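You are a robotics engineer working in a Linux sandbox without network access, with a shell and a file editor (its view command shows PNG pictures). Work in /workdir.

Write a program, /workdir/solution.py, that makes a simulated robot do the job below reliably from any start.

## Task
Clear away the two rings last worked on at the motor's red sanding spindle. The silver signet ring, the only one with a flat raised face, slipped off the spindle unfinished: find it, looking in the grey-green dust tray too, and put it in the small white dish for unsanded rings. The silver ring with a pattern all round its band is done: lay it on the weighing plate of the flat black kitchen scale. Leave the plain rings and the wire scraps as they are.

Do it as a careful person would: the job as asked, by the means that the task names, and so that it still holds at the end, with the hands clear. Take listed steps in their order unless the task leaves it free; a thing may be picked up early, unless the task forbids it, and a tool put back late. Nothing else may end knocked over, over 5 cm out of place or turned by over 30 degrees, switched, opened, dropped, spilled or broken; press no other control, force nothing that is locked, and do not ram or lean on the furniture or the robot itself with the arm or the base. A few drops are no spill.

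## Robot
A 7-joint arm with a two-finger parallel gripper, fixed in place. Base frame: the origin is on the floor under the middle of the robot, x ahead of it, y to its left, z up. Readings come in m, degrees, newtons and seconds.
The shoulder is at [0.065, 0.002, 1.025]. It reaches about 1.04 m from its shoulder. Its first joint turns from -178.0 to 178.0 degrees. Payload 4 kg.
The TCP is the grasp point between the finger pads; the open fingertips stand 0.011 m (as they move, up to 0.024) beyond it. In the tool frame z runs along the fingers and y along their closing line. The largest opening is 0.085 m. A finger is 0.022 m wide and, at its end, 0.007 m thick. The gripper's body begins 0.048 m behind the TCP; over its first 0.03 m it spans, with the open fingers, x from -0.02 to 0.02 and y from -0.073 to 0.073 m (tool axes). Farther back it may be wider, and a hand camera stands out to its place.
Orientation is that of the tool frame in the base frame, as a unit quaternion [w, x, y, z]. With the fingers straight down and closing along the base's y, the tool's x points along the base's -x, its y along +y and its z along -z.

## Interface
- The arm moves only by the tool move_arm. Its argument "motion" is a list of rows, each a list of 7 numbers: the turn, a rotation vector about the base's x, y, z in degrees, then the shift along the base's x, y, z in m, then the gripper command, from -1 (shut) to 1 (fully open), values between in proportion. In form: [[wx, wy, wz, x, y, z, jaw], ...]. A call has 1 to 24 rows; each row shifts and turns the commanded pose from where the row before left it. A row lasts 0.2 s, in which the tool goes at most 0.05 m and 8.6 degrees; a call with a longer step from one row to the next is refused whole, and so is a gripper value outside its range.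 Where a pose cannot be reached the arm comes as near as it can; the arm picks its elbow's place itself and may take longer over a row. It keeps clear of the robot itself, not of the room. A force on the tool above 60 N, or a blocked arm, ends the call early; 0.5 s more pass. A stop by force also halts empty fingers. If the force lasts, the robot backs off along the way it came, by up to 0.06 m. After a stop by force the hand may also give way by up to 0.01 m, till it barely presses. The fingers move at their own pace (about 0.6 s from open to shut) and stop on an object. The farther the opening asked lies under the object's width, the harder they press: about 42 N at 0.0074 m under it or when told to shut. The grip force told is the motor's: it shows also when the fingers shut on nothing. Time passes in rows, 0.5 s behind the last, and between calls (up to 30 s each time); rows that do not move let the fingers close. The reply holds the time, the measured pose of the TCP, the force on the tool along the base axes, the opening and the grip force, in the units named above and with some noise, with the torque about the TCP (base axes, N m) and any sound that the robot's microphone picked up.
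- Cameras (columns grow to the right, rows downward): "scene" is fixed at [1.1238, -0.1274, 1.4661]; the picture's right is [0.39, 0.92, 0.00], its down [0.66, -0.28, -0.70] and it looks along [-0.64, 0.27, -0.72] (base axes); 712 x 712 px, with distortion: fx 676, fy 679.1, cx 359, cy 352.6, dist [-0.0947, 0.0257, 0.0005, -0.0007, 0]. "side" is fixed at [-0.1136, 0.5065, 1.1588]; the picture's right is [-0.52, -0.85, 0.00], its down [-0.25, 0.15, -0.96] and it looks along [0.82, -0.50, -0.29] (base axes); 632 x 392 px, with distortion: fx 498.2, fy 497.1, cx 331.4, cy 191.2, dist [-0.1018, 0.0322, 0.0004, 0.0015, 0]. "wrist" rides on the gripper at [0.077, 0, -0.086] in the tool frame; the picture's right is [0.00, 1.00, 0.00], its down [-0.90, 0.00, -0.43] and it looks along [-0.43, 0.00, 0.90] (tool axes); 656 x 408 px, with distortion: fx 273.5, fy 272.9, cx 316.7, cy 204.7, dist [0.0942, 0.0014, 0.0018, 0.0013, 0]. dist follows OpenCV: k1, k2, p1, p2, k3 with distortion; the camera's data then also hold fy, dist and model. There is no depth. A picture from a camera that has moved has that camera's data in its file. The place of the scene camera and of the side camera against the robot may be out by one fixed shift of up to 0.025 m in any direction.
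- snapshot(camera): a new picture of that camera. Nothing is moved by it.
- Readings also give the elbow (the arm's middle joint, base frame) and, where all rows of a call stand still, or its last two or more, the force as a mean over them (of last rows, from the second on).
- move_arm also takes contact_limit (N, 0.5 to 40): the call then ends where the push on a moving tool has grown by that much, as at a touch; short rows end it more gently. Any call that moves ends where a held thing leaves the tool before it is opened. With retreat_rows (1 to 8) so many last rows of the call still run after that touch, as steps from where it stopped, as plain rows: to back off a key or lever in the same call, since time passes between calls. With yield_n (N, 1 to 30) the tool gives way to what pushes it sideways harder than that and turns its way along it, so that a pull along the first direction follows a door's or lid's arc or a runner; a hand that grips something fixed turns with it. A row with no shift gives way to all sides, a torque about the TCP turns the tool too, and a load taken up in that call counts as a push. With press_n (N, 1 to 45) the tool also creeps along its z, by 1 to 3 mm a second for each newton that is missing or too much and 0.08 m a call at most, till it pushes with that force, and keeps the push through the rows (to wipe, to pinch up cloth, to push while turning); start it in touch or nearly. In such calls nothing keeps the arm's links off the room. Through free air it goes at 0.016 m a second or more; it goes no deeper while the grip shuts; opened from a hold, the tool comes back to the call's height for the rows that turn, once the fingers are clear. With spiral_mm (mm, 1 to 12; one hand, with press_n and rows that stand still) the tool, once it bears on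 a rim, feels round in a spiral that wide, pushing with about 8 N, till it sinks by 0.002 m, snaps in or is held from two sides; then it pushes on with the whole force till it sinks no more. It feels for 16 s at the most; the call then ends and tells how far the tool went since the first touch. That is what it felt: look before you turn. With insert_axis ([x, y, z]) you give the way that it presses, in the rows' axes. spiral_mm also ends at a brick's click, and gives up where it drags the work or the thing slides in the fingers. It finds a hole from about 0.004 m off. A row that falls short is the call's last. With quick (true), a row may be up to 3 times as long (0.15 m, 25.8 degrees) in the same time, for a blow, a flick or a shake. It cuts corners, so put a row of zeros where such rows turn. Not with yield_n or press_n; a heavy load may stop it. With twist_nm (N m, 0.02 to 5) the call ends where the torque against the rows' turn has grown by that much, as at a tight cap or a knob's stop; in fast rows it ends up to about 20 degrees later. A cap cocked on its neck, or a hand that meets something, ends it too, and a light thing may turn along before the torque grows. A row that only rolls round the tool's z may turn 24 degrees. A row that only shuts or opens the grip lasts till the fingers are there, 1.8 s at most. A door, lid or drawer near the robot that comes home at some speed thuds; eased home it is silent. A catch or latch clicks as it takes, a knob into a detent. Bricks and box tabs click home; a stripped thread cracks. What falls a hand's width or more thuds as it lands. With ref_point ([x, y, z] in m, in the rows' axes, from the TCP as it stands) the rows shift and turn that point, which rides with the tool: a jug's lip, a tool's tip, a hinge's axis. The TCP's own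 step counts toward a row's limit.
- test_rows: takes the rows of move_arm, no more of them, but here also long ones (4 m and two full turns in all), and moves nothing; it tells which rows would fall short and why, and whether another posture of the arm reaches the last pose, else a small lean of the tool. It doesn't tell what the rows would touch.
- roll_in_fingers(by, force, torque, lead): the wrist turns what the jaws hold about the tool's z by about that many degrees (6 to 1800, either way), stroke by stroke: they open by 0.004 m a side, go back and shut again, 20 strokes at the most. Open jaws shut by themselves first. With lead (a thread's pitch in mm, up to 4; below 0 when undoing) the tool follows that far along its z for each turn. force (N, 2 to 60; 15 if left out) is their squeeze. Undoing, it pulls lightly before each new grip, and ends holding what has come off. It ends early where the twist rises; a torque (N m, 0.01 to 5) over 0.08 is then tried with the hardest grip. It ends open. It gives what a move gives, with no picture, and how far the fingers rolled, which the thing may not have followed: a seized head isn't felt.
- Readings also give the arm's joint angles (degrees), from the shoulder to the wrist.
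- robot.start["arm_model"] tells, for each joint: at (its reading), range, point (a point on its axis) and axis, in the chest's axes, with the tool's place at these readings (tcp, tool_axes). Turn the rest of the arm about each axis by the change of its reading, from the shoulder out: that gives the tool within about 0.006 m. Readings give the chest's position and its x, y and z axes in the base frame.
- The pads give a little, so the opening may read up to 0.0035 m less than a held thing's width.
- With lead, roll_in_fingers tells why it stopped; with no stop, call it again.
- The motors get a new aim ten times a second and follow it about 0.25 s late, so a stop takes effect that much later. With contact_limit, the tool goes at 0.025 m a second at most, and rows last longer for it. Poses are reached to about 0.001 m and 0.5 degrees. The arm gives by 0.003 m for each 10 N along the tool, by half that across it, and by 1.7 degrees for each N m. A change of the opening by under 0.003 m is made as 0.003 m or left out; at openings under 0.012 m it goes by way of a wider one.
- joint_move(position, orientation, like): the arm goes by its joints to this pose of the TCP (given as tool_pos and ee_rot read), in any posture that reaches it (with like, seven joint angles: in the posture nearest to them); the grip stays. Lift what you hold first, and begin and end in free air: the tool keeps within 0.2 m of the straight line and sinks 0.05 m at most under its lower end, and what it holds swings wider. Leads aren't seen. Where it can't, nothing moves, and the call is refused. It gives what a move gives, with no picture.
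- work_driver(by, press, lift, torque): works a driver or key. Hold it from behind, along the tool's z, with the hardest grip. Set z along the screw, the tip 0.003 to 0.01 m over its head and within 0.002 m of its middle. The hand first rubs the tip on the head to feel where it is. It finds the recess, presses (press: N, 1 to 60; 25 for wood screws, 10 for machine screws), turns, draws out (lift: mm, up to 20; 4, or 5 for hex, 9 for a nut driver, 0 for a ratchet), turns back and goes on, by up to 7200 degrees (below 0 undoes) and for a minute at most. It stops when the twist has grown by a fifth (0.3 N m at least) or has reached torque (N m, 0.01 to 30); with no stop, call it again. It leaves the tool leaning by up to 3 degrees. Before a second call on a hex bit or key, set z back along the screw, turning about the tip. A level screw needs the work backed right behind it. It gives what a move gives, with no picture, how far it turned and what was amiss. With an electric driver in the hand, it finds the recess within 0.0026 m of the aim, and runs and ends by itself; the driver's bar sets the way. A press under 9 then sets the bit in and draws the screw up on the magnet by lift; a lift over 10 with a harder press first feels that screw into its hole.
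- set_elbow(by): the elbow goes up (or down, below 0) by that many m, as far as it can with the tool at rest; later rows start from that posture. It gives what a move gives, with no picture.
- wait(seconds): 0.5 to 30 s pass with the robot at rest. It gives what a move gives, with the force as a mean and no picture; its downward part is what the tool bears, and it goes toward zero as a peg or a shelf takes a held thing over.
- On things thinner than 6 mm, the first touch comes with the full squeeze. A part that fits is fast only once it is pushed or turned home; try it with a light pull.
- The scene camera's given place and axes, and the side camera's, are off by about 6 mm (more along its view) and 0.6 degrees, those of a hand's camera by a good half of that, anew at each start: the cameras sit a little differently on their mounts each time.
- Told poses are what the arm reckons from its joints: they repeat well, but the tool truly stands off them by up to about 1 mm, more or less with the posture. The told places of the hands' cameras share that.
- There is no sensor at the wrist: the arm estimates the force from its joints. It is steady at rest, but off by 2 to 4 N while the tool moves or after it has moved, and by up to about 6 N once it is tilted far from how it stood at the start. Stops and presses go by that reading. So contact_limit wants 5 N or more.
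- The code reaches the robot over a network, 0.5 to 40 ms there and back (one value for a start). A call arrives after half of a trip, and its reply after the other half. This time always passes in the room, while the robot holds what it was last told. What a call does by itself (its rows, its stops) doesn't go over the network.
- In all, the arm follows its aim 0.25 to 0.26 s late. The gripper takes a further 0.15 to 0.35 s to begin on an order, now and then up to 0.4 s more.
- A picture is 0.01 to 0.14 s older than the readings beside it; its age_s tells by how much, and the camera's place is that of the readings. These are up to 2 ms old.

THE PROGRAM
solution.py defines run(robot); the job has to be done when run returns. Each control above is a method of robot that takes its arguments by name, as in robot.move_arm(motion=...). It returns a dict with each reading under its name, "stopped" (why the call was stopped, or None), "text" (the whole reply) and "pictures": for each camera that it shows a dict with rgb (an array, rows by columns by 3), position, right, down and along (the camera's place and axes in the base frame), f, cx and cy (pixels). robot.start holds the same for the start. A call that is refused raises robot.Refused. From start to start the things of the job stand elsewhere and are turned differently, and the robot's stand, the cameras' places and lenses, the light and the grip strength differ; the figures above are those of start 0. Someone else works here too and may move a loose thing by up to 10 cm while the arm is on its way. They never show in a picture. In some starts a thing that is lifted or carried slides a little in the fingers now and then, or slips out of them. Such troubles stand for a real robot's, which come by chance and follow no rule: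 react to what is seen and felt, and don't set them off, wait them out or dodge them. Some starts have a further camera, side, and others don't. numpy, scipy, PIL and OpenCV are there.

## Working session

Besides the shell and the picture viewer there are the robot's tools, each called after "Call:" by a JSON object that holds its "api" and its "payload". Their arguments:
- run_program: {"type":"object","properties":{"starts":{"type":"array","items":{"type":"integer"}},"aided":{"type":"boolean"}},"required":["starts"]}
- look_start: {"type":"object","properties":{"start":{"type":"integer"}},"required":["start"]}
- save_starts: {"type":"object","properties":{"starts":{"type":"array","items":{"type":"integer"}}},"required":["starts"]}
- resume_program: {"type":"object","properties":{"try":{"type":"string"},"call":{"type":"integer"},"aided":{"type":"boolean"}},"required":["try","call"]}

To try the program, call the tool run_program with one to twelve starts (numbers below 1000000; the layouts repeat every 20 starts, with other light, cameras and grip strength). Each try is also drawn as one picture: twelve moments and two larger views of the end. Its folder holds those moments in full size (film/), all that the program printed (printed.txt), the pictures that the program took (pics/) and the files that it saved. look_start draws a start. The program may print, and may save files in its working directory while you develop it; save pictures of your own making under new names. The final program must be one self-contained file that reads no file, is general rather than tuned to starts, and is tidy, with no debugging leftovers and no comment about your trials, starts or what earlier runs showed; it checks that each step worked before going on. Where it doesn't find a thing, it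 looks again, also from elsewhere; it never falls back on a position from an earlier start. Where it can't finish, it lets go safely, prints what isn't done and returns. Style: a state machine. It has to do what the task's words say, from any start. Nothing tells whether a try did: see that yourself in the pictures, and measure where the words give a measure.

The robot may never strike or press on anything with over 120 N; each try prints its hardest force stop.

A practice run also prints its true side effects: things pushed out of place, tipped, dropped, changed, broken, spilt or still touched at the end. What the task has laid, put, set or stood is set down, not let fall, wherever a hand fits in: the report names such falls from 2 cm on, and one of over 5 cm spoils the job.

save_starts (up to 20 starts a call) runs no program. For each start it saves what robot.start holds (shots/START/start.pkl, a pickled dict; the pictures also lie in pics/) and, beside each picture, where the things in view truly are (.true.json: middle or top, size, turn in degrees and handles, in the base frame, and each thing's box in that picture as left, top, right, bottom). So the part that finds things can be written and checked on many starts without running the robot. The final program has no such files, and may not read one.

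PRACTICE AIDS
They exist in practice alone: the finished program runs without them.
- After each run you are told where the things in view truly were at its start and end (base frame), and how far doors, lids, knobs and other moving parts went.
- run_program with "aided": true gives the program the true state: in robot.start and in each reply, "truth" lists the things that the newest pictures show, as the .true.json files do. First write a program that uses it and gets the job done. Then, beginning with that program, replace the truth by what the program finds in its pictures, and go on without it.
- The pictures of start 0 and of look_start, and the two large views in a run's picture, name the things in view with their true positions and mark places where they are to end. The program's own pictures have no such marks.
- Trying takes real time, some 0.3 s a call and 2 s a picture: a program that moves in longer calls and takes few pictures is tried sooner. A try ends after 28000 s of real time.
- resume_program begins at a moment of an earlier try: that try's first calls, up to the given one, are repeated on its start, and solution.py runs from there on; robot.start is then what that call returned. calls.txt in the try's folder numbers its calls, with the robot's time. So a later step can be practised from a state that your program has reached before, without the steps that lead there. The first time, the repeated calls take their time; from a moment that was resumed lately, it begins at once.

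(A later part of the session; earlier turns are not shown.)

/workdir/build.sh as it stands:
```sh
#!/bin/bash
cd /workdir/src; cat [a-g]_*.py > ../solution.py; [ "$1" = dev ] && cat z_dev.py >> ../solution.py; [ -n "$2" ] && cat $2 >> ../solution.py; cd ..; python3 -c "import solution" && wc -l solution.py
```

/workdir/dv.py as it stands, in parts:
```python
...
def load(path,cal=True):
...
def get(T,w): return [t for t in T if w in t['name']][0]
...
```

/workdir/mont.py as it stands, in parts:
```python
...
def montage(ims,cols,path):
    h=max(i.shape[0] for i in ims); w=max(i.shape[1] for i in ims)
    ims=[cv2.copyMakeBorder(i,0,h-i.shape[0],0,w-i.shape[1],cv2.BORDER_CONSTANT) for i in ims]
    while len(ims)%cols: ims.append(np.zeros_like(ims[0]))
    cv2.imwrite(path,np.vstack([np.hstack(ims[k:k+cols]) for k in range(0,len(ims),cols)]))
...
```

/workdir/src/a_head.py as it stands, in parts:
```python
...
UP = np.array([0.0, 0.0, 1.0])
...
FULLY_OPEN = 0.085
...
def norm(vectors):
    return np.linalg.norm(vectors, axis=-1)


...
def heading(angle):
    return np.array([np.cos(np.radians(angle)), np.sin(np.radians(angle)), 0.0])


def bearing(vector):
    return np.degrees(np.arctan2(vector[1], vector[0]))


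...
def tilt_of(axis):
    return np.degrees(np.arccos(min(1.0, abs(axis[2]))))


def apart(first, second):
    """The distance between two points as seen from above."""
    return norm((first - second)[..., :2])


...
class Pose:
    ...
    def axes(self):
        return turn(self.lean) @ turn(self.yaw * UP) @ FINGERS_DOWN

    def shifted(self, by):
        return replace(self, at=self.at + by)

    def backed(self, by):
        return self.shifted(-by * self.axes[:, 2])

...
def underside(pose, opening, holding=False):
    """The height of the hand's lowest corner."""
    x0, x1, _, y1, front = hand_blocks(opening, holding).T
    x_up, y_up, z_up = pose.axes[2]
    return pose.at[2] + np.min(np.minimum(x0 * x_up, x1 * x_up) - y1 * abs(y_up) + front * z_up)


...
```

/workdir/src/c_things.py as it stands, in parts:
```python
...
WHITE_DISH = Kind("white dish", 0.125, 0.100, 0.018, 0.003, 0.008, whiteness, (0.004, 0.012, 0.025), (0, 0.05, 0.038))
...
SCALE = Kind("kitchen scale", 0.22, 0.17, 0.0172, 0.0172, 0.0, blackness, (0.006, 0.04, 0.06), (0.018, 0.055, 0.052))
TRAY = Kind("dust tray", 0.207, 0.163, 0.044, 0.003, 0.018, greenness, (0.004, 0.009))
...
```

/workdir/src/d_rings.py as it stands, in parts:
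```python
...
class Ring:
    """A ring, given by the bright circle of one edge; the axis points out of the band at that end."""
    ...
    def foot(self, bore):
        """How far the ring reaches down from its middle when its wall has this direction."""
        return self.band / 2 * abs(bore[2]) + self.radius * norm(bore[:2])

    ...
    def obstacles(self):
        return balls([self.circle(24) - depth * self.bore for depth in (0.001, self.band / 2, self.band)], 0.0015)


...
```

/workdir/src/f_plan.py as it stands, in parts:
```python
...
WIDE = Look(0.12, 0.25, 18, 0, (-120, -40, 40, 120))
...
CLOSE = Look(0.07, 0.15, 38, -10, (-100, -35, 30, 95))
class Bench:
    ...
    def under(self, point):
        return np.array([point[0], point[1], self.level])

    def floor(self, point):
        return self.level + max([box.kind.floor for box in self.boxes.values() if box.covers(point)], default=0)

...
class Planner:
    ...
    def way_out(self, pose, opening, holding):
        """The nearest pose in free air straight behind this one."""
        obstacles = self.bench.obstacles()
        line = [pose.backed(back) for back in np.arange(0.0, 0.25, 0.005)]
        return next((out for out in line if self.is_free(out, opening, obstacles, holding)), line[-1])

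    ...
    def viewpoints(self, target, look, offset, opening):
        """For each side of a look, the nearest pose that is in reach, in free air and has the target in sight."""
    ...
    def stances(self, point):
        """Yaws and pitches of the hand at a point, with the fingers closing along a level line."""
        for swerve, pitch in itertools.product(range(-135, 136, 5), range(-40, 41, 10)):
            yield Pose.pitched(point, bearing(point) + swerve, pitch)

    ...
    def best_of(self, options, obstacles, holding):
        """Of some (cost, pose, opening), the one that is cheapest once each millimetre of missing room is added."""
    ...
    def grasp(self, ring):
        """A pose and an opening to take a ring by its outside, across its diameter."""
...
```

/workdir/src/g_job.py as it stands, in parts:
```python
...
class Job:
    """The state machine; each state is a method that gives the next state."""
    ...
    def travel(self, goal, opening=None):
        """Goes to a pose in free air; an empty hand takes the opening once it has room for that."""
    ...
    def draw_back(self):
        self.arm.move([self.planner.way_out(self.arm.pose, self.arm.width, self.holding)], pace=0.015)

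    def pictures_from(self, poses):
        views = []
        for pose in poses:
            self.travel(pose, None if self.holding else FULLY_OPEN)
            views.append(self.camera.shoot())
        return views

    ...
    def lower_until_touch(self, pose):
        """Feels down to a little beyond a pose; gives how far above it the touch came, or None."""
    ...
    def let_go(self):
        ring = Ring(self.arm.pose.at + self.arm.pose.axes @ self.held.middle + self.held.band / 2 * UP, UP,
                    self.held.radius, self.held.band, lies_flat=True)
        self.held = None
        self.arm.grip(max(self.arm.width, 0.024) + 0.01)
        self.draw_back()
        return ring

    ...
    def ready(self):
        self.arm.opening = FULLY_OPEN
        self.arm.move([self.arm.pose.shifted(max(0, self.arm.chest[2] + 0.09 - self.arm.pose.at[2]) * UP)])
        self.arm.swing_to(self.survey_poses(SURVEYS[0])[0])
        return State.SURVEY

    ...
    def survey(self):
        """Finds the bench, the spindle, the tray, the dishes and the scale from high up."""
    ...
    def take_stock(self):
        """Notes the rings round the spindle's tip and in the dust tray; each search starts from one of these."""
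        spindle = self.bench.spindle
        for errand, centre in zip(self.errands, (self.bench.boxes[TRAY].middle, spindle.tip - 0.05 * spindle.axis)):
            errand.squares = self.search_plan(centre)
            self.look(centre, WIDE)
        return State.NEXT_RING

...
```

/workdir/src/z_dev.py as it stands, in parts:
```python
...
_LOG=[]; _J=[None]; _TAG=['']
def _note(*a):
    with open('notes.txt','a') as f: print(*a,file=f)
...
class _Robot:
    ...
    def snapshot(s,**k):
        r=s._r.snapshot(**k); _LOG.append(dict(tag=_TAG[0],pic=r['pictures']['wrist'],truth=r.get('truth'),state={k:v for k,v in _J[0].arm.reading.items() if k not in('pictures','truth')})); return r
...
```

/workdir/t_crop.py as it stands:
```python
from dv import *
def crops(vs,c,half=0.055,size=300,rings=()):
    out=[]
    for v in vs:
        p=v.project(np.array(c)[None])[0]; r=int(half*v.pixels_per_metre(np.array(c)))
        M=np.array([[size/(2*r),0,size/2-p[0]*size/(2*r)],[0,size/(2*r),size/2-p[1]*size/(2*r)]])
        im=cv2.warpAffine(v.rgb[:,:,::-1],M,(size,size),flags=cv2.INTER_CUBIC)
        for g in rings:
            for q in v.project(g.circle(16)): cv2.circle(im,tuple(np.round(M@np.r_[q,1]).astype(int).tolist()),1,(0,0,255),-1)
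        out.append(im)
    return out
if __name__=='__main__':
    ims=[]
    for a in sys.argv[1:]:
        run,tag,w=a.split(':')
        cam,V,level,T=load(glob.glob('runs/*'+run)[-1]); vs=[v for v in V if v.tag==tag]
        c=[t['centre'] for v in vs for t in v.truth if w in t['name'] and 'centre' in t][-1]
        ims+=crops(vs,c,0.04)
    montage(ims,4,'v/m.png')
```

```bash
cd /workdir && cut -c1-220 runs/015_start106001/notes.txt | head -150
```

```text
scenario 6 /workdir/runs/015_start106001
== READY None t 0.0 cpu 0 pic 0
== SURVEY None t 10.4 cpu 0 pic 0
  box white dish 0.89 [0.715 0.052 0.761] 23
  box blue dish 0.87 [ 0.663 -0.116  0.761] 85
  box kitchen scale 0.59 [ 0.441 -0.11   0.761] 356
  box dust tray 0.55 [0.477 0.377 0.761] 3
== TAKE_STOCK None t 27.9 cpu 10 pic 7
  box dust tray 0.55 [0.478 0.381 0.761] 2
  rings at [0.477 0.377 0.761] 0.12 4 level 0.7612
     sc0.90 [0.4889 0.3708 0.7699] r11.20 b11.4 t10 p9 flat sd1.2 pd4.8
  box dust tray 0.63 [0.477 0.381 0.761] 3
  rings at [0.411 0.264 0.847] 0.12 4 level 0.7614
     sc0.76 [0.4887 0.3708 0.7702] r11.05 b11.6 t10 p6 flat sd2.4 pd4.9
     sc0.73 [0.3517 0.3423 0.7654] r9.89 b7.9 t1 p17 flat sd13.9 pd12.9
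     sc0.70 [0.4532 0.2463 0.7655] r9.99 b8.3 t3 p13 flat sd12.4 pd12.1
     sc0.67 [0.4322 0.1867 0.7662] r10.92 b9.6 t2 p9 flat sd7.9 pd6.1
     sc0.62 [0.38   0.2481 0.7684] r11.37 b14.0 t1 p25 flat sd7.6 pd2.2
     sc0.56 [0.4063 0.1966 0.7664] r10.65 b10.0 t8 p17 flat sd6.0 pd7.1
     sc0.38 [0.4059 0.2083 0.7729] r11.23 b12.0 t50 p14 STEEP sd3.9 pd5.6
== NEXT_RING None t 66.6 cpu 24 pic 15
== CHECK_GOAL signet ring t 66.6 cpu 24 pic 15
  box white dish 0.90 [0.716 0.052 0.761] 22
  box blue dish 0.44 [ 0.667 -0.113  0.761] 86
  rings at [0.715 0.052 0.764] 0.07 4 level 0.7614
     sc0.62 [0.6796 0.053  0.7695] r11.49 b10.2 t2 p6 flat sd6.7 pd4.8
     sc0.60 [0.7394 0.0792 0.7685] r10.19 b8.2 t2 p9 flat sd11.8 pd11.0
== SEARCH signet ring t 85.2 cpu 31 pic 19
== EXAMINE signet ring t 85.2 cpu 31 pic 19
  box dust tray 0.61 [0.478 0.381 0.761] 3
  rings at [0.489 0.371 0.77 ] 0.07 4 level 0.7615
     sc0.95 [0.4888 0.3708 0.7703] r11.43 b11.7 t11 p8 flat sd0.2 pd5.0
== GRASP signet ring t 104.3 cpu 38 pic 23
  plan [0.4888 0.3708 0.7918] yaw 27 pitch 0 0.036 gap 10.3
  move True {'contact_limit': 8} [0.4896, 0.3701, 0.8324] None w 0.0365 [-1.4, -2.4, 0.3] 
  shift [ 0.1 -0.   0. ]
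  move True {'pace': 0.004, 'contact_limit': 8} [0.4883, 0.3709, 0.791] None w 0.0365 [-0.7, -1.1, -0.3] 
  move True {} [0.4883, 0.371, 0.7915] None w 0.0241 [0.0, -2.2, 0.1] 
  move True {'pace': 0.015} [0.4886, 0.371, 0.8264] None w 0.0241 [-1.8, -2.5, -1.4] 
  plan [0.4512 0.3927 0.7939] yaw -18 pitch -20 0.034 gap 9.4
  move True {'pace': 0.03} [0.4633, 0.3888, 0.831] None w 0.0235 [0.3, 0.2, -2.0] 
  move True {'contact_limit': 6} [0.453, 0.3919, 0.8014] None w 0.0235 [0.6, -0.1, 0.9] 
  move False {'pace': 0.002, 'contact_limit': 6} [0.4502, 0.3934, 0.7913] stopped in row 10: the force on the tool changed by as much as was asked; the commanded pose now lies on the row's line, as far along as the tool 
  early -0.0025991228316007975
  INJECT moved to [0.444 0.396 0.771]
== GRASP signet ring t 139.2 cpu 39 pic 24
  plan [0.4888 0.3708 0.7918] yaw 27 pitch 0 0.036 gap 10.3
  move True {'contact_limit': 8} [0.4889, 0.3713, 0.832] None w 0.036 [0.2, -2.1, 0.0] 
  shift None
== RECOVER signet ring t 146.4 cpu 39 pic 25
== SEARCH signet ring t 147.3 cpu 39 pic 25
== EXAMINE signet ring t 147.3 cpu 39 pic 25
  box dust tray 0.54 [0.477 0.382 0.761] 4
  rings at [0.489 0.371 0.77 ] 0.07 4 level 0.7615
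     sc0.66 [0.4443 0.3973 0.7702] r11.33 b11.5 t14 p8 flat sd0.2 pd6.1
== EXAMINE signet ring t 161.1 cpu 42 pic 29
  box dust tray 0.56 [0.477 0.382 0.761] 3
  rings at [0.444 0.397 0.77 ] 0.07 4 level 0.7615
     sc0.92 [0.4441 0.3971 0.7702] r11.31 b11.5 t12 p6 flat sd0.3 pd5.4
== GRASP signet ring t 173.9 cpu 45 pic 33
  plan [0.4524 0.3944 0.7941] yaw -18 pitch -20 0.036 gap 7.9
  move True {'contact_limit': 8} [0.4655, 0.3899, 0.8315] None w 0.0357 [0.1, 0.7, -0.9] 
  shift [-0.1  0.1  0. ]
  move True {'pace': 0.004, 'contact_limit': 8} [0.4519, 0.3943, 0.7947] None w 0.0357 [-1.6, 0.8, 0.5] 
  move True {} [0.452, 0.3943, 0.7949] None w 0.0232 [-1.4, 0.7, 1.0] 
  move False {'pace': 0.015} [0.4642, 0.3913, 0.8276] stopped in row 4: the held thing left the tool; the commanded pose is now the measured one w 0.0 [-1.1, -0.9, 0.3] [37.2, 54.8, 4.3, 63.5, -19.8, 75.7, -45.3]
== RECOVER signet ring t 187.6 cpu 45 pic 34
  move True {'pace': 0.015} [0.4638, 0.3911, 0.8274] None w 0.0 [-0.7, -1.0, -0.4] 
== SEARCH signet ring t 188.5 cpu 45 pic 34
  move True {} [0.4638, 0.3911, 0.8274] None w 0.0 [-0.7, -1.0, -0.3] 
  box dust tray 0.53 [0.477 0.381 0.761] 2
  rings at [0.456 0.394 0.803] 0.07 4 level 0.7615
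== SEARCH signet ring t 202.9 cpu 48 pic 38
  box dust tray 0.55 [0.478 0.381 0.761] 2
  rings at [0.456 0.394 0.761] 0.12 4 level 0.7615
     sc0.47 [0.3521 0.3422 0.7652] r9.89 b7.4 t3 p15 flat sd13.4 pd13.3
== SEARCH signet ring t 216.3 cpu 52 pic 42
  box dust tray 0.53 [0.477 0.382 0.761] 3
  rings at [0.456 0.394 0.761] 0.11 6 level 0.7615
     sc0.37 [0.3514 0.3422 0.7652] r9.78 b7.5 t1 p15 flat sd14.8 pd14.0
== SEARCH signet ring t 234.8 cpu 56 pic 48
  box dust tray 0.48 [0.475 0.382 0.761] 3
  rings at [0.286 0.394 0.761] 0.12 4 level 0.7615
     sc0.90 [0.3516 0.3425 0.7655] r9.79 b8.1 t2 p11 flat sd14.3 pd13.5
== SEARCH signet ring t 249.3 cpu 61 pic 52
  box dust tray 0.61 [0.48  0.381 0.761] 2
  rings at [0.626 0.394 0.761] 0.12 4 level 0.7615
== SEARCH signet ring t 265.4 cpu 65 pic 56
  box dust tray 0.60 [0.48  0.377 0.761] 3
  rings at [0.456 0.224 0.761] 0.12 4 level 0.7615
     sc0.70 [0.3803 0.2479 0.7688] r11.38 b14.7 t1 p35 flat sd8.0 pd2.3
     sc0.56 [0.4065 0.1968 0.7668] r10.65 b10.7 t9 p10 flat sd5.6 pd7.0
     sc0.54 [0.4323 0.187  0.7669] r10.94 b10.8 t2 p10 flat sd7.2 pd4.9
     sc0.51 [0.4534 0.2464 0.7663] r9.95 b9.5 t2 p8 flat sd12.8 pd11.7
== SEARCH signet ring t 281.0 cpu 70 pic 60
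  rings at [0.286 0.564 0.761] 0.12 4 level 0.7615
== SEARCH signet ring t 297.6 cpu 73 pic 64
  rings at [0.626 0.564 0.761] 0.12 4 level 0.7615
== SEARCH signet ring t 314.6 cpu 76 pic 68
  rings at [0.286 0.224 0.761] 0.12 4 level 0.7615
     sc0.93 [0.3795 0.248  0.7685] r11.25 b13.9 t1 p27 flat sd8.0 pd2.1
     sc0.75 [0.3515 0.3421 0.7654] r9.78 b7.8 t1 p11 flat sd14.6 pd13.8
     sc0.62 [0.4061 0.197  0.7667] r10.84 b10.4 t2 p22 flat sd7.7 pd5.5
     sc0.49 [0.4054 0.2085 0.7735] r10.97 b12.0 t50 p10 STEEP sd4.1 pd5.8
== SEARCH signet ring t 329.6 cpu 80 pic 72
  box white dish 0.93 [0.715 0.053 0.761] 22
  rings at [0.626 0.224 0.761] 0.12 4 level 0.7615
     sc0.93 [0.5846 0.2442 0.772 ] r11.94 b12.0 t1 p11 STEEP sd3.8 pd4.7
== SEARCH signet ring t 344.7 cpu 85 pic 76
  rings at [0.116 0.394 0.761] 0.12 4 level 0.7615
== SEARCH signet ring t 361.3 cpu 88 pic 80
== EXAMINE signet ring t 361.3 cpu 88 pic 80
  box dust tray 0.21 [0.488 0.375 0.761] 3
  rings at [0.585 0.244 0.772] 0.07 4 level 0.7615
     sc0.98 [0.5846 0.2441 0.7697] r11.93 b16.4 t0 p17 flat sd9.4 pd4.5
== SEARCH signet ring t 376.3 cpu 91 pic 84
  box dust tray 0.36 [0.476 0.383 0.761] 3
  rings at [0.286 0.394 0.761] 0.11 6 level 0.7615
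     sc0.72 [0.3519 0.3424 0.765 ] r9.94 b7.1 t1 p12 flat sd13.9 pd13.3
== SEARCH signet ring t 392.9 cpu 96 pic 90
  box dust tray 0.61 [0.478 0.382 0.761] 1
  rings at [0.626 0.394 0.761] 0.11 6 level 0.7615
== SEARCH signet ring t 411.9 cpu 100 pic 96
  box dust tray 0.55 [0.479 0.376 0.761] 1
  rings at [0.456 0.224 0.761] 0.11 6 level 0.7615
     sc0.74 [0.4322 0.1865 0.7663] r10.96 b9.5 t1 p7 flat sd8.0 pd6.0
     sc0.70 [0.3801 0.2478 0.7683] r11.47 b13.5 t1 p50 flat sd8.0 pd1.0
     sc0.63 [0.4533 0.2462 0.7656] r10.03 b8.2 t0 p9 flat sd13.4 pd11.9
     sc0.57 [0.4063 0.1961 0.7666] r10.52 b10.1 t7 p14 flat sd7.0 pd7.8
== SEARCH signet ring t 429.5 cpu 105 pic 102
  rings at [0.286 0.564 0.761] 0.11 6 level 0.7615
== SEARCH signet ring t 449.7 cpu 109 pic 108
  rings at [0.626 0.564 0.761] 0.11 6 level 0.7615
== SEARCH signet ring t 469.2 cpu 113 pic 114
  rings at [0.286 0.224 0.761] 0.11 6 level 0.7615
     sc0.70 [0.3798 0.2481 0.768 ] r11.33 b13.1 t1 p53 flat sd7.5 pd0.9
== SEARCH signet ring t 487.3 cpu 116 pic 120
  box white dish 0.89 [0.716 0.053 0.761] 22
  rings at [0.626 0.224 0.761] 0.11 6 level 0.7615
     sc0.92 [0.5846 0.2442 0.7696] r11.88 b16.3 t0 p12 flat sd9.5 pd4.5
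== SEARCH signet ring t 504.4 cpu 121 pic 126
  rings at [0.116 0.394 0.761] 0.11 6 level 0.7615
== SEARCH signet ring t 523.6 cpu 124 pic 132
  box kitchen scale 0.73 [ 0.44  -0.109  0.761] 357
  rings at [0.456 0.054 0.761] 0.12 4 level 0.7615
== SEARCH signet ring t 538.9 cpu 128 pic 136
  rings at [0.796 0.394 0.761] 0.12 4 level 0.7615
== SEARCH signet ring t 555.0 cpu 132 pic 140
  rings at [0.116 0.564 0.761] 0.12 4 level 0.7615
== SEARCH signet ring t 571.4 cpu 135 pic 144
```

```bash
cd /workdir && cat > t1.py <<'E'
from t_crop import *
cam,V,level,T=load('runs/015_start106001')
ims=[]
for tag,c in (('EXAMINE29',[0.4441,0.3971,0.7702]),('SEARCH34',[0.452,0.394,0.776]),('SEARCH38',[0.452,0.394,0.776]),('SEARCH42',[0.452,0.394,0.776])):
    vs=[v for v in V if v.tag==tag][:4]
    print(tag,[ [ (t['name'],t.get('centre'),t.get('turn')) for t in v.truth if 'signet' in t['name']] for v in vs][-1])
    ims+=crops(vs,c,0.05)
montage(ims,4,'v/m.png')
print([t for t in V[30].truth if 'wire' in t['name'] or 'tray' in t['name'] or 'signet' in t['name']])
print([t for t in V[36].truth if 'wire' in t['name'] or 'tray' in t['name'] or 'signet' in t['name']])
E
python3 t1.py
```

```text
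EXAMINE29 [('large polished silver signet ring', [0.444, 0.397, 0.77], None)]
SEARCH34 [('large polished silver signet ring', [0.452, 0.394, 0.776], None)]
SEARCH38 [('large polished silver signet ring', [0.452, 0.394, 0.776], None)]
SEARCH42 [('large polished silver signet ring', [0.452, 0.394, 0.776], None)]
[{'name': 'large polished silver signet ring', 'centre': [0.444, 0.397, 0.77], 'size': [0.024, 0.023, 0.014], 'yaw': -144.0, 'tilt': 7, 'foot_top_z': [0.762, 0.779], 'c': array([0.444, 0.397, 0.77 ])}, {'name': 'wire scrap', 'centre': [0.456, 0.428, 0.765], 'size': [0.023, 0.029, 0.002], 'yaw': -91.0, 'tilt': 0, 'foot_top_z': [0.764, 0.766], 'c': array([0.456, 0.428, 0.765])}, {'name': 'dust tray', 'centre': [0.479, 0.38, 0.783], 'size': [0.163, 0.207, 0.045], 'yaw': -88.0, 'tilt': 0, 'foot_top_z': [0.761, 0.806], 'c': array([0.479, 0.38 , 0.783])}, {'name': 'wire scrap', 'centre': [0.4, 0.4, 0.765], 'size': [0.042, 0.009, 0.002], 'yaw': -91.0, 'tilt': 0, 'foot_top_z': [0.764, 0.766], 'c': array([0.4  , 0.4  , 0.765])}, {'name': 'brown wire scrap', 'centre': [0.395, 0.358, 0.765], 'size': [0.033, 0.006, 0.002], 'yaw': -91.0, 'tilt': 0, 'foot_top_z': [0.764, 0.766], 'c': array([0.395, 0.358, 0.765])}, {'name': 'brown wire scrap', 'centre': [0.493, 0.259, 0.762], 'size': [0.012, 0.019, 0.003], 'yaw': -90.0, 'tilt': 0, 'foot_top_z': [0.76, 0.763], 'c': array([0.493, 0.259, 0.762])}]
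[{'name': 'large polished silver signet ring', 'centre': [0.452, 0.394, 0.776], 'size': [0.024, 0.023, 0.014], 'yaw': -162.0, 'tilt': 90, 'foot_top_z': [0.762, 0.791], 'c': array([0.452, 0.394, 0.776])}, {'name': 'dust tray', 'centre': [0.479, 0.38, 0.783], 'size': [0.163, 0.207, 0.045], 'yaw': -88.0, 'tilt': 0, 'foot_top_z': [0.761, 0.806], 'c': array([0.479, 0.38 , 0.783])}, {'name': 'wire scrap', 'centre': [0.456, 0.428, 0.765], 'size': [0.023, 0.029, 0.002], 'yaw': -91.0, 'tilt': 0, 'foot_top_z': [0.764, 0.766], 'c': array([0.456, 0.428, 0.765])}, {'name': 'wire scrap', 'centre': [0.401, 0.4, 0.765], 'size': [0.042, 0.009, 0.002], 'yaw': -91.0, 'tilt': 0, 'foot_top_z': [0.764, 0.766], 'c': array([0.401, 0.4  , 0.765])}, {'name': 'wire scrap', 'centre': [0.399, 0.436, 0.765], 'size': [0.017, 0.018, 0.002], 'yaw': -91.0, 'tilt': 0, 'foot_top_z': [0.764, 0.766], 'c': array([0.399, 0.436, 0.765])}, {'name': 'brown wire scrap', 'centre': [0.395, 0.358, 0.765], 'size': [0.033, 0.006, 0.002], 'yaw': -91.0, 'tilt': 0, 'foot_top_z': [0.764, 0.766], 'c': array([0.395, 0.358, 0.765])}, {'name': 'brown wire scrap', 'centre': [0.493, 0.259, 0.762], 'size': [0.012, 0.019, 0.003], 'yaw': -90.0, 'tilt': 0, 'foot_top_z': [0.76, 0.763], 'c': array([0.493, 0.259, 0.762])}]
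```

View /workdir/v/m.png

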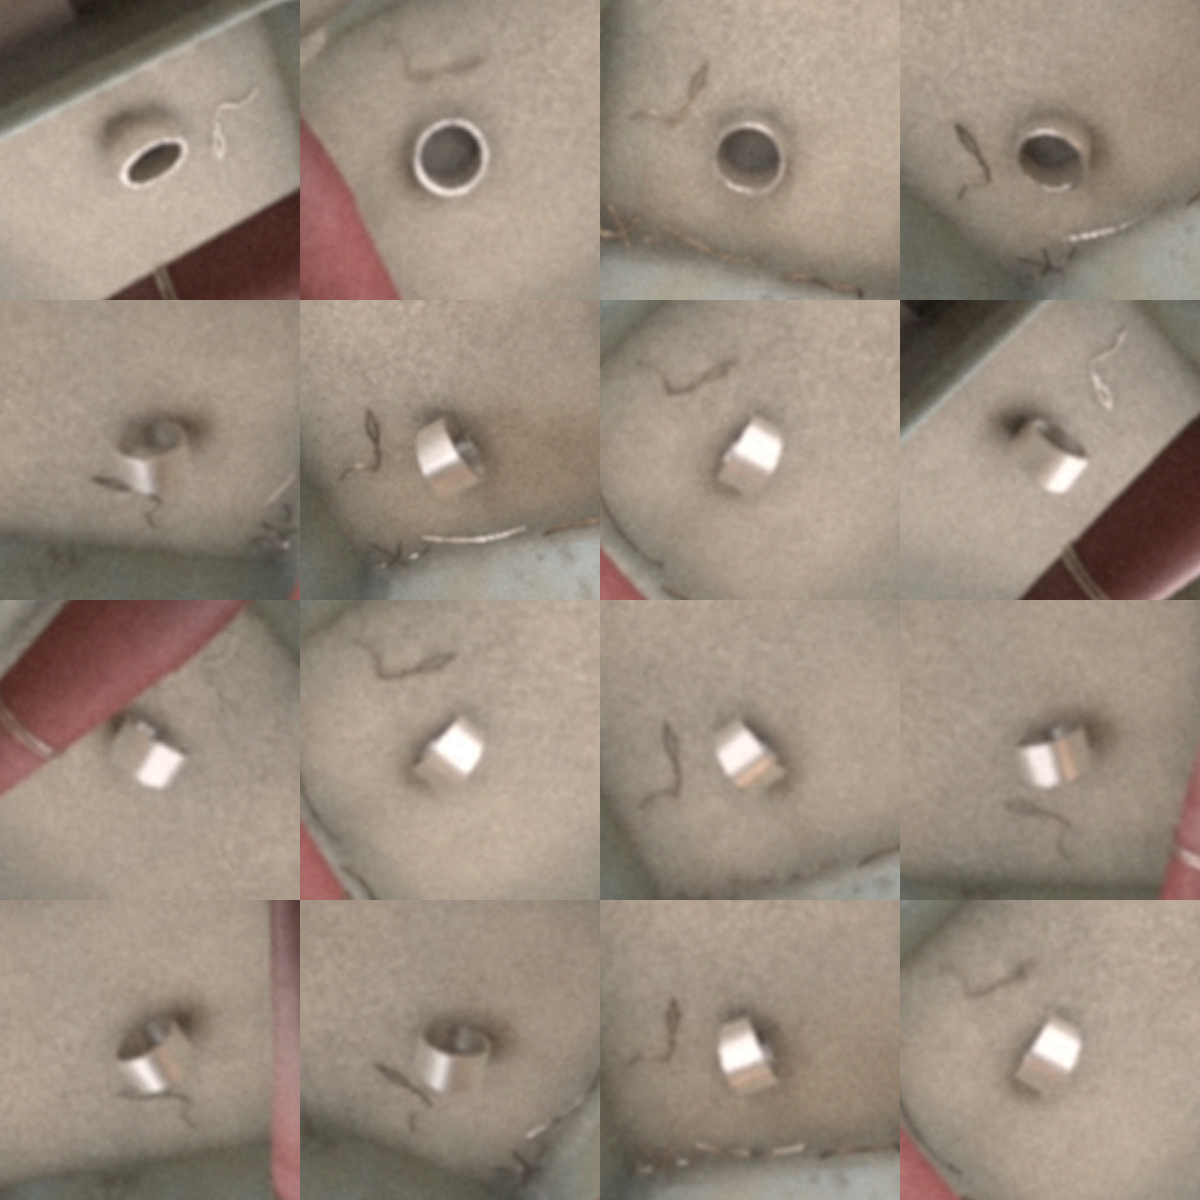

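```bash
cd /workdir && grep -n "" runs/015_start106001/calls.txt | sed -n 85,112p | cut -c1-200; python3 - <<'E'
import pickle
L=pickle.load(open('runs/015_start106001/log.pkl','rb'))
print(L[33]['state'].keys())
E
```

```text
85:85 171.6 s move_arm
86:86 171.6 s snapshot
87:87 173.9 s move_arm
88:88 173.9 s snapshot
89:89 177.9 s move_arm
90:90 179.4 s move_arm
91:91 180.9 s move_arm
92:92 181.8 s move_arm
93:93 181.8 s snapshot
94:94 184.7 s move_arm
95:95 186.2 s move_arm
96:96 187.6 s move_arm
97:97 188.5 s move_arm
98:98 189.5 s move_arm
99:99 191.2 s move_arm
100:100 193.9 s move_arm
101:101 193.9 s snapshot
102:102 196.6 s move_arm
103:103 196.6 s snapshot
104:104 199.3 s move_arm
105:105 199.3 s snapshot
106:106 202.9 s move_arm
107:107 202.9 s snapshot
108:108 207.5 s move_arm
109:109 207.6 s snapshot
110:110 210.5 s move_arm
111:111 210.5 s snapshot
112:112 213.6 s move_arm
dict_keys(['stopped', 'text', 'time_s', 'tool_pos', 'ee_rot', 'contact_force', 'ft_torque', 'grip_width', 'grip_force', 'joint angles', 'elbow', "joints allow a turn about the tool's z of", 'chest position', 'chest axes'])
```

```bash
cd /workdir && cat > solution.py <<'E'
import numpy as np
from scipy.spatial.transform import Rotation as R
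def run(robot):
    s=robot.start
    z=R.from_quat(np.roll(s['ee_rot'],-1)).as_matrix()[:,2]
    def show():
        p=robot.snapshot(camera='wrist')
        print([ (t.get('centre'),t.get('yaw'),t.get('tilt')) for t in p['truth'] if 'signet' in t['name']])
    print(s['tool_pos'],s['grip_width'],s['grip_force']); show()
    for i in range(9):
        r=robot.move_arm(motion=[[0,0,0,*(-0.006*z),-1],[0,0,0,0,0,0,-1]])
        print(r['time_s'],r['tool_pos'],r['grip_width'],r['stopped']); show()
E
```

```text
(no output)
```

Call:
{"api": "resume_program", "payload": {"try": "015_start106001", "call": 95, "aided": true}}

```text
start 106001: the program ran to its end; ended at 194 s after 19 calls; force stops 0; side effects: ring is still touched; picture: runs/016_start106001/film.png
truly, at the start (base frame, m): large polished silver signet ring middle [0.489, 0.37, 0.77], turned -90.0 degrees; casting dish middle [0.715, 0.051, 0.769], turned -158.0 degrees; large patterned polished silver ring middle [0.38, 0.248, 0.767], turned -117.0 degrees; kitchen scale pan top [0.458, -0.111, 0.778], turned -94.0 degrees; kitchen scale middle [0.44, -0.11, 0.769], turned -94.0 degrees; dish for sanded rings middle [0.665, -0.115, 0.769], turned -95.0 degrees; paint brush middle [0.415, 0.055, 0.768], turned 6.0 degrees; large wide plain cast silver ring middle [0.68, 0.053, 0.769], turned -145.0 degrees; kitchen scale tare button middle [0.35, -0.159, 0.779], slid to -0.0 (shut 0.0, open 0.002); small narrow plain cast silver ring middle [0.739, 0.079, 0.768], turned 81.0 degrees; mid-size wide plain cast silver ring middle [0.432, 0.187, 0.765], turned -90.0 degrees; mid-size wide plain polished silver ring middle [0.406, 0.197, 0.766], turned 147.0 degrees; mid-size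 wide plain polished silver ring middle [0.405, 0.209, 0.772], turned -167.0 degrees; red polishing mop middle [0.585, 0.244, 0.769], turned -90.0 degrees; small narrow plain cast silver ring middle [0.453, 0.246, 0.765], turned -90.0 degrees; brown wire scrap middle [0.493, 0.259, 0.762], turned -90.0 degrees
truly, at the end (base frame, m): large polished silver signet ring middle [0.461, 0.392, 0.82], turned -144.0 degrees; casting dish middle [0.715, 0.051, 0.769], turned -158.0 degrees; large patterned polished silver ring middle [0.38, 0.248, 0.767], turned -117.0 degrees; kitchen scale pan top [0.458, -0.111, 0.778], turned -94.0 degrees; sanding spindle middle [0.411, 0.418, 0.845], turned to 0.0 degrees (shut 0.0, open 360.0); dust tray middle [0.479, 0.38, 0.783], turned -88.0 degrees; wire scrap middle [0.456, 0.428, 0.765], turned -91.0 degrees; lower newspaper sheet middle [0.492, 0.34, 0.76], its own corners [[0.295, 0.491, 0.76], [0.32, 0.162, 0.76], [0.688, 0.189, 0.761], [0.664, 0.518, 0.761]], 100% lying open; wire scrap middle [0.4, 0.4, 0.765], turned -91.0 degrees; upper newspaper sheet middle [0.49, 0.318, 0.761], its own corners [[0.293, 0.485, 0.761], [0.302, 0.141, 0.765], [0.687, 0.15, 0.764], [0.678, 0.495, 0.766]], 100% lying open; brown wire scrap middle [0.395, 0.358, 0.765], turned -91.0 degrees; small narrow plain cast silver ring middle [0.352, 0.342, 0.764], turned -90.0 degrees; brown wire scrap middle [0.493, 0.259, 0.762], turned -90.0 degrees; small narrow plain cast silver ring middle [0.453, 0.246, 0.765], turned -90.0 degrees; red polishing mop middle [0.585, 0.244, 0.769], turned -90.0 degrees; mid-size wide plain polished silver ring middle [0.405, 0.209, 0.772], turned -167.0 degrees
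truly, parts that move: kitchen scale tare button slides from 0 (shut) to 2 (open) mm: -0 at the start, -0 to -0 on the way, -0 at the end; sanding spindle turns from 0 (shut) to 360 (open) degrees: 0 at the start, 0 to 0 on the way, 0 at the end; table drawer slides from 0 (shut) to 330 (open) mm: 92 at the start, 92 to 92 on the way, 92 at the end
[0.4519, 0.3941, 0.7948] 0.0232 30.6
[([0.444, 0.397, 0.77], -144.0, 7)]
187.1 [0.4541, 0.3935, 0.7998] 0.0232 None
[([0.446, 0.396, 0.775], -144.0, 7)]
188.1 [0.4558, 0.3928, 0.8054] 0.0232 None
[([0.447, 0.395, 0.781], -144.0, 7)]
189.0 [0.4584, 0.3925, 0.8119] 0.0232 None
[([0.45, 0.395, 0.787], -144.0, 7)]
189.9 [0.4602, 0.3925, 0.8172] 0.0232 None
[([0.452, 0.395, 0.793], -144.0, 7)]
190.8 [0.462, 0.3911, 0.8226] 0.0232 None
[([0.454, 0.394, 0.798], -144.0, 7)]
191.7 [0.4639, 0.3916, 0.8282] 0.0232 None
[([0.455, 0.394, 0.803], -144.0, 7)]
192.6 [0.4658, 0.39, 0.8335] 0.0232 None
[([0.457, 0.392, 0.809], -144.0, 7)]
193.5 [0.4674, 0.3893, 0.8394] 0.0232 None
[([0.459, 0.392, 0.815], -144.0, 7)]
194.5 [0.4698, 0.3894, 0.8454] 0.0232 None
[([0.461, 0.392, 0.82], -144.0, 7)]
```

```bash
cd /workdir && cat > solution.py <<'E'
import numpy as np
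from scipy.spatial.transform import Rotation as R
def run(robot):
    s=robot.start
    z=R.from_quat(np.roll(s['ee_rot'],-1)).as_matrix()[:,2]
    def show():
        p=robot.snapshot(camera='wrist')
        print([ (t.get('centre'),t.get('yaw'),t.get('tilt')) for t in p['truth'] if 'signet' in t['name']])
    for sg in (1,-1,1,-1,1):
        r=robot.move_arm(motion=[[0,0,0,*(-0.0117*sg*z),-1]]*3+[[0,0,0,0,0,0,-1]])
        print(r['time_s'],r['tool_pos'],r['grip_width'],r['stopped']); show()
        if r['stopped']: break
E
```

```text
(no output)
```

Call:
{"api": "resume_program", "payload": {"try": "015_start106001", "call": 95, "aided": true}}

```text
start 106001: the program ran to its end; ended at 188 s after 2 calls; force stops 0; side effects: none; picture: runs/017_start106001/film.png
truly, at the start (base frame, m): large polished silver signet ring middle [0.489, 0.37, 0.77], turned -90.0 degrees; casting dish middle [0.715, 0.051, 0.769], turned -158.0 degrees; large patterned polished silver ring middle [0.38, 0.248, 0.767], turned -117.0 degrees; kitchen scale pan top [0.458, -0.111, 0.778], turned -94.0 degrees; kitchen scale middle [0.44, -0.11, 0.769], turned -94.0 degrees; dish for sanded rings middle [0.665, -0.115, 0.769], turned -95.0 degrees; paint brush middle [0.415, 0.055, 0.768], turned 6.0 degrees; large wide plain cast silver ring middle [0.68, 0.053, 0.769], turned -145.0 degrees; kitchen scale tare button middle [0.35, -0.159, 0.779], slid to -0.0 (shut 0.0, open 0.002); small narrow plain cast silver ring middle [0.739, 0.079, 0.768], turned 81.0 degrees; mid-size wide plain cast silver ring middle [0.432, 0.187, 0.765], turned -90.0 degrees; mid-size wide plain polished silver ring middle [0.406, 0.197, 0.766], turned 147.0 degrees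; mid-size wide plain polished silver ring middle [0.405, 0.209, 0.772], turned -167.0 degrees; red polishing mop middle [0.585, 0.244, 0.769], turned -90.0 degrees; small narrow plain cast silver ring middle [0.453, 0.246, 0.765], turned -90.0 degrees; brown wire scrap middle [0.493, 0.259, 0.762], turned -90.0 degrees
truly, at the end (base frame, m): large polished silver signet ring middle [0.467, 0.382, 0.77], turned -42.0 degrees; casting dish middle [0.715, 0.051, 0.769], turned -158.0 degrees; large patterned polished silver ring middle [0.38, 0.248, 0.767], turned -117.0 degrees; kitchen scale pan top [0.458, -0.111, 0.778], turned -94.0 degrees; dust tray middle [0.479, 0.38, 0.783], turned -88.0 degrees; sanding spindle middle [0.411, 0.418, 0.845], turned to 0.0 degrees (shut 0.0, open 360.0); wire scrap middle [0.456, 0.428, 0.765], turned -91.0 degrees; lower newspaper sheet middle [0.492, 0.34, 0.76], its own corners [[0.295, 0.491, 0.76], [0.32, 0.162, 0.76], [0.688, 0.189, 0.761], [0.664, 0.518, 0.761]], 100% lying open; wire scrap middle [0.4, 0.4, 0.765], turned -91.0 degrees; brown wire scrap middle [0.394, 0.358, 0.765], turned -91.0 degrees; wire scrap middle [0.399, 0.436, 0.765], turned -91.0 degrees; upper newspaper sheet middle [0.49, 0.318, 0.761], its own corners [[0.294, 0.485, 0.761], [0.302, 0.141, 0.765], [0.687, 0.15, 0.764], [0.678, 0.495, 0.766]], 100% lying open; small narrow plain cast silver ring middle [0.352, 0.342, 0.764], turned -90.0 degrees; brown wire scrap middle [0.493, 0.259, 0.762], turned -90.0 degrees; small narrow plain cast silver ring middle [0.453, 0.246, 0.765], turned -90.0 degrees; mid-size wide plain polished silver ring middle [0.405, 0.209, 0.772], turned -167.0 degrees
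truly, parts that move: kitchen scale tare button slides from 0 (shut) to 2 (open) mm: -0 at the start, -0 to -0 on the way, -0 at the end; sanding spindle turns from 0 (shut) to 360 (open) degrees: 0 at the start, 0 to 0 on the way, 0 at the end
187.7 [0.4636, 0.3905, 0.8272] 0.0 stopped in row 4: the held thing left the tool; the commanded pose is now the measured one
[([0.467, 0.382, 0.77], -42.0, 6)]
```

```bash
cd /workdir && cat > src/z_edge.py <<'E'

import os, re
_N=int(re.findall(r'start(\d+)',os.getcwd())[-1]); _rng=np.random.default_rng(_N)
def _truth(j,w):
    for l in _LOG[::-1]:
        for t in l['truth'] or []:
            if w in t['name'] and 'centre' in t: return t
def _ring(j,t):
    c=np.array(t['centre'])
    if t['tilt']<25 or t['tilt']>155:
        return Ring(c+0.0062*UP,UP,0.0114,0.0124,lies_flat=True)
    a=heading(t['yaw']+90); return Ring(c+0.006*a,a,0.0114,0.012)
def _take(j,w):
    t=_truth(j,w); ring=_ring(j,t); _note('  truth',t)
    j.bench.rings=[r for r in j.bench.rings if apart(r.middle,ring.middle)>0.01]+[ring]
    pen=j.planner.penalty
    if ring.lies_flat: j.planner.penalty=lambda p:pen(p)-0.45*(p.lean@heading(p.yaw-90))
    else: j.planner.penalty=lambda p:pen(p)+0.5*norm(p.lean)
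    j.target=ring; j.check_at_hover=False; j.planner.failed=[]
    try: j.grasp()
    finally: j.planner.__dict__.pop('penalty')
def _put(j,spot):
    spot=j.bench.under(spot); spot[2]=j.bench.floor(spot); held=j.held; want=_rng.uniform(-100,100); options=[]
    for st in j.planner.stances(spot):
        bore=st.axes@held.bore; pose=st.shifted(held.foot(bore)*UP-st.axes@held.middle); pose=pose.shifted(max(0,spot[2]-underside(pose,0))*UP)
        options.append((0.5*(90-tilt_of(bore))+0.02*abs(pose.yaw-bearing(spot)-want),pose,0.034))
    land=j.planner.best_of(options,j.bench.obstacles(),True)[0]
    j.travel(j.planner.way_out(land.backed(0.03),0.034,True)); j.lower_until_touch(land); r=j.let_go(); return r.middle
def _shoot(j,c,look,tag):
    t=j.bench.under(c); t[2]=j.bench.floor(c)+0.008; _TAG[0]='%s%d'%(tag,len(_LOG))
    j.pictures_from(j.planner.viewpoints(t,look,_rng.uniform(-20,20),FULLY_OPEN))
def _gather(j):
    j.ready(); j.survey(); j.take_stock(); B=j.bench.boxes; J=lambda s:np.r_[_rng.uniform(-s,s,2),0]
    for e,w in zip(j.errands,('signet','patterned')):
        j.errand=e
        spots=[B[TRAY].middle+[0.11,-0.21,0]+J(0.012),B[TRAY].middle+[0.03,0,0]+J(0.03),(B[TRAY].middle+B[SCALE].middle)/2+[0.08,-0.04,0]+J(0.02),B[WHITE_DISH].bed_middle,B[SCALE].bed_middle+J(0.03),B[SCALE].middle+[0.14,-0.14,0]+J(0.02)]
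        for spot in spots:
            try:
                _take(j,w); c=_put(j,spot)
                _shoot(j,c+J(0.02),CLOSE,'EC'+w[0]); _shoot(j,c+J(0.07),WIDE,'EW'+w[0])
            except Trouble as t:
                print(w,t); j.draw_back()
                if j.holding: j.let_go()
                j.held=None; _shoot(j,j.arm.pose.at,WIDE,'X')
Job.run=_gather
E
./build.sh dev z_edge.py
```

```text
Traceback (most recent call last):
  File "<string>", line 1, in <module>
    import solution
  File "/workdir/solution.py", line 1387, in <module>
    _N=int(re.findall(r'start(\d+)',os.getcwd())[-1]); _rng=np.random.default_rng(_N)
           ~~~~~~~~~~~~~~~~~~~~~~~~~~~~~~~~~~~~~^^^^
IndexError: list index out of range
```

Call:
{"api": "run_program", "payload": {"starts": [120002,120007,120013], "aided": true}}

```text
start 120002: the program ran to its end; ended at 645 s after 396 calls; force stops 0; side effects: ring on the floor; ring on the floor; ring was dropped, not set down; ring was dropped, not set down; ring doesn't lie flat; large polished silver signet ring was let fall 68 cm into its place; picture: runs/018_start120002/film.png
truly, at the start (base frame, m): large polished silver signet ring middle [0.539, 0.32, 0.77], turned -90.0 degrees; casting dish middle [0.693, 0.006, 0.769], turned 70.0 degrees; large patterned polished silver ring middle [0.471, 0.214, 0.767], turned -47.0 degrees; kitchen scale pan top [0.508, -0.161, 0.778], turned -94.0 degrees; kitchen scale tare button middle [0.4, -0.209, 0.779], slid to -0.0 (shut 0.0, open 0.002); kitchen scale middle [0.49, -0.16, 0.769], turned -94.0 degrees; dish for sanded rings middle [0.715, -0.165, 0.769], turned -95.0 degrees; paint brush middle [0.465, 0.005, 0.768], turned 6.0 degrees
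truly, at the end (base frame, m): large polished silver signet ring middle [0.622, -0.282, 0.012], turned 10.0 degrees; casting dish middle [0.694, 0.006, 0.769], turned 70.0 degrees; large patterned polished silver ring middle [0.616, -0.309, 0.012], turned -120.0 degrees; kitchen scale pan top [0.508, -0.161, 0.778], turned -94.0 degrees; dish for sanded rings middle [0.715, -0.165, 0.769], turned -95.0 degrees; kitchen scale middle [0.49, -0.16, 0.769], turned -94.0 degrees; kitchen scale tare button middle [0.4, -0.209, 0.779], slid to -0.0 (shut 0.0, open 0.002); small narrow plain cast silver ring middle [0.698, -0.031, 0.768], turned -51.0 degrees; large wide plain cast silver ring middle [0.721, 0.031, 0.769], turned 85.0 degrees; paint brush middle [0.465, 0.005, 0.768], turned 6.0 degrees
truly, parts that move: kitchen scale tare button slides from 0 (shut) to 2 (open) mm: -0 at the start, -0 to -0 on the way, -0 at the end; sanding spindle turns from 0 (shut) to 360 (open) degrees: 0 at the start, 0 to 0 on the way, 0 at the end; lock bolt slides from 0 (shut) to 14 (open) mm: -0 at the start, -0 to -0 on the way, -0 at the end; table drawer slides from 0 (shut) to 330 (open) mm: 92 at the start, 92 to 92 on the way, 92 at the end

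start 120007: the program ran to its end; ended at 635 s after 382 calls; force stops 0; side effects: ring on the floor; ring on the floor; ring was dropped, not set down; ring was dropped, not set down; ring doesn't lie flat; picture: runs/018_start120007/film.png
truly, at the start (base frame, m): large polished silver signet ring middle [0.539, 0.32, 0.77], turned -90.0 degrees; casting dish middle [0.69, -0.028, 0.769], turned -175.0 degrees; large patterned polished silver ring middle [0.455, 0.198, 0.767], turned 61.0 degrees; kitchen scale pan top [0.508, -0.161, 0.778], turned -94.0 degrees; sanding spindle middle [0.461, 0.368, 0.845], turned to 0.0 degrees (shut 0.0, open 360.0); small narrow plain cast silver ring middle [0.402, 0.292, 0.764], turned -90.0 degrees; brown wire scrap middle [0.445, 0.307, 0.765], turned -90.0 degrees; wire scrap middle [0.45, 0.348, 0.765], turned -90.0 degrees; wire scrap middle [0.448, 0.385, 0.765], turned -90.0 degrees; wire scrap middle [0.505, 0.378, 0.765], turned -90.0 degrees; dust tray middle [0.529, 0.329, 0.783], turned -87.0 degrees; mid-size wide plain polished silver ring middle [0.455, 0.159, 0.772], turned -167.0 degrees; motor switch middle [0.349, 0.549, 0.768], turned to 0.0 degrees (shut 0.0, open 50.0); mid-size wide plain polished silver ring middle [0.456, 0.147, 0.766], turned 147.0 degrees; small narrow plain cast silver ring middle [0.503, 0.196, 0.765], turned -90.0 degrees; lower newspaper sheet middle [0.542, 0.29, 0.76], its own corners [[0.345, 0.441, 0.76], [0.37, 0.112, 0.76], [0.738, 0.139, 0.761], [0.714, 0.468, 0.761]], 100% lying open
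truly, at the end (base frame, m): large polished silver signet ring middle [1.046, -0.434, 0.012], turned -73.0 degrees; casting dish middle [0.691, -0.027, 0.769], turned -175.0 degrees; large patterned polished silver ring middle [0.988, 0.059, 0.012], turned 137.0 degrees; kitchen scale pan top [0.508, -0.161, 0.778], turned -94.0 degrees; kitchen scale middle [0.49, -0.16, 0.769], turned -94.0 degrees; kitchen scale tare button middle [0.4, -0.209, 0.779], slid to -0.0 (shut 0.0, open 0.002); dish for sanded rings middle [0.715, -0.165, 0.769], turned -95.0 degrees; large wide plain cast silver ring middle [0.66, -0.016, 0.769], turned -162.0 degrees; paint brush middle [0.464, 0.004, 0.768], turned 6.0 degrees; small narrow plain cast silver ring middle [0.726, -0.005, 0.768], turned 62.0 degrees
truly, parts that move: sanding spindle turns from 0 (shut) to 360 (open) degrees: 0 at the start, 0 to 0 on the way, 0 at the end; motor switch turns from 0 (shut) to 50 (open) degrees: 0 at the start, 0 to 0 on the way, 0 at the end; kitchen scale tare button slides from 0 (shut) to 2 (open) mm: -0 at the start, -0 to -0 on the way, -0 at the end; table drawer slides from 0 (shut) to 330 (open) mm: 92 at the start, 92 to 92 on the way, 92 at the end; lock bolt slides from 0 (shut) to 14 (open) mm: -0 at the start, -0 to -0 on the way, -0 at the end
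patterned the fingers met something on the way down

start 120013: the program ran to its end; ended at 652 s after 394 calls; force stops 0; side effects: ring on the floor; ring on the floor; ring was dropped, not set down; ring was dropped, not set down; ring doesn't lie flat; large polished silver signet ring was let fall 66 cm into its place; picture: runs/018_start120013/film.png
truly, at the start (base frame, m): large polished silver signet ring middle [0.489, 0.37, 0.77], turned -90.0 degrees; casting dish middle [0.628, 0.08, 0.769], turned -6.0 degrees; large patterned polished silver ring middle [0.42, 0.25, 0.767], turned -90.0 degrees; kitchen scale pan top [0.458, -0.111, 0.778], turned -94.0 degrees; kitchen scale middle [0.44, -0.11, 0.769], turned -94.0 degrees; kitchen scale tare button middle [0.35, -0.159, 0.779], slid to -0.0 (shut 0.0, open 0.002); paint brush middle [0.415, 0.055, 0.768], turned 6.0 degrees; small narrow plain cast silver ring middle [0.593, 0.067, 0.768], turned -127.0 degrees; dish for sanded rings middle [0.665, -0.115, 0.769], turned -95.0 degrees; mid-size wide plain cast silver ring middle [0.432, 0.187, 0.765], turned -90.0 degrees; large wide plain cast silver ring middle [0.658, 0.062, 0.769], turned 7.0 degrees; mid-size wide plain polished silver ring middle [0.406, 0.197, 0.766], turned 147.0 degrees; mid-size wide plain polished silver ring middle [0.405, 0.209, 0.772], turned -167.0 degrees
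truly, at the end (base frame, m): large polished silver signet ring middle [0.58, -0.264, 0.012], turned -63.0 degrees; casting dish middle [0.628, 0.08, 0.769], turned -5.0 degrees; large patterned polished silver ring middle [2.583, 0.739, 0.012], turned -174.0 degrees; kitchen scale pan top [0.458, -0.111, 0.778], turned -94.0 degrees; dish for sanded rings middle [0.665, -0.115, 0.769], turned -95.0 degrees; kitchen scale middle [0.44, -0.11, 0.769], turned -94.0 degrees; kitchen scale tare button middle [0.35, -0.159, 0.779], slid to -0.0 (shut 0.0, open 0.002); small narrow plain cast silver ring middle [0.594, 0.067, 0.768], turned -126.0 degrees; large wide plain cast silver ring middle [0.659, 0.062, 0.769], turned 8.0 degrees; paint brush middle [0.415, 0.055, 0.768], turned 6.0 degrees
truly, parts that move: kitchen scale tare button slides from 0 (shut) to 2 (open) mm: -0 at the start, -0 to -0 on the way, -0 at the end; sanding spindle turns from 0 (shut) to 360 (open) degrees: 0 at the start, 0 to 0 on the way, 0 at the end
```

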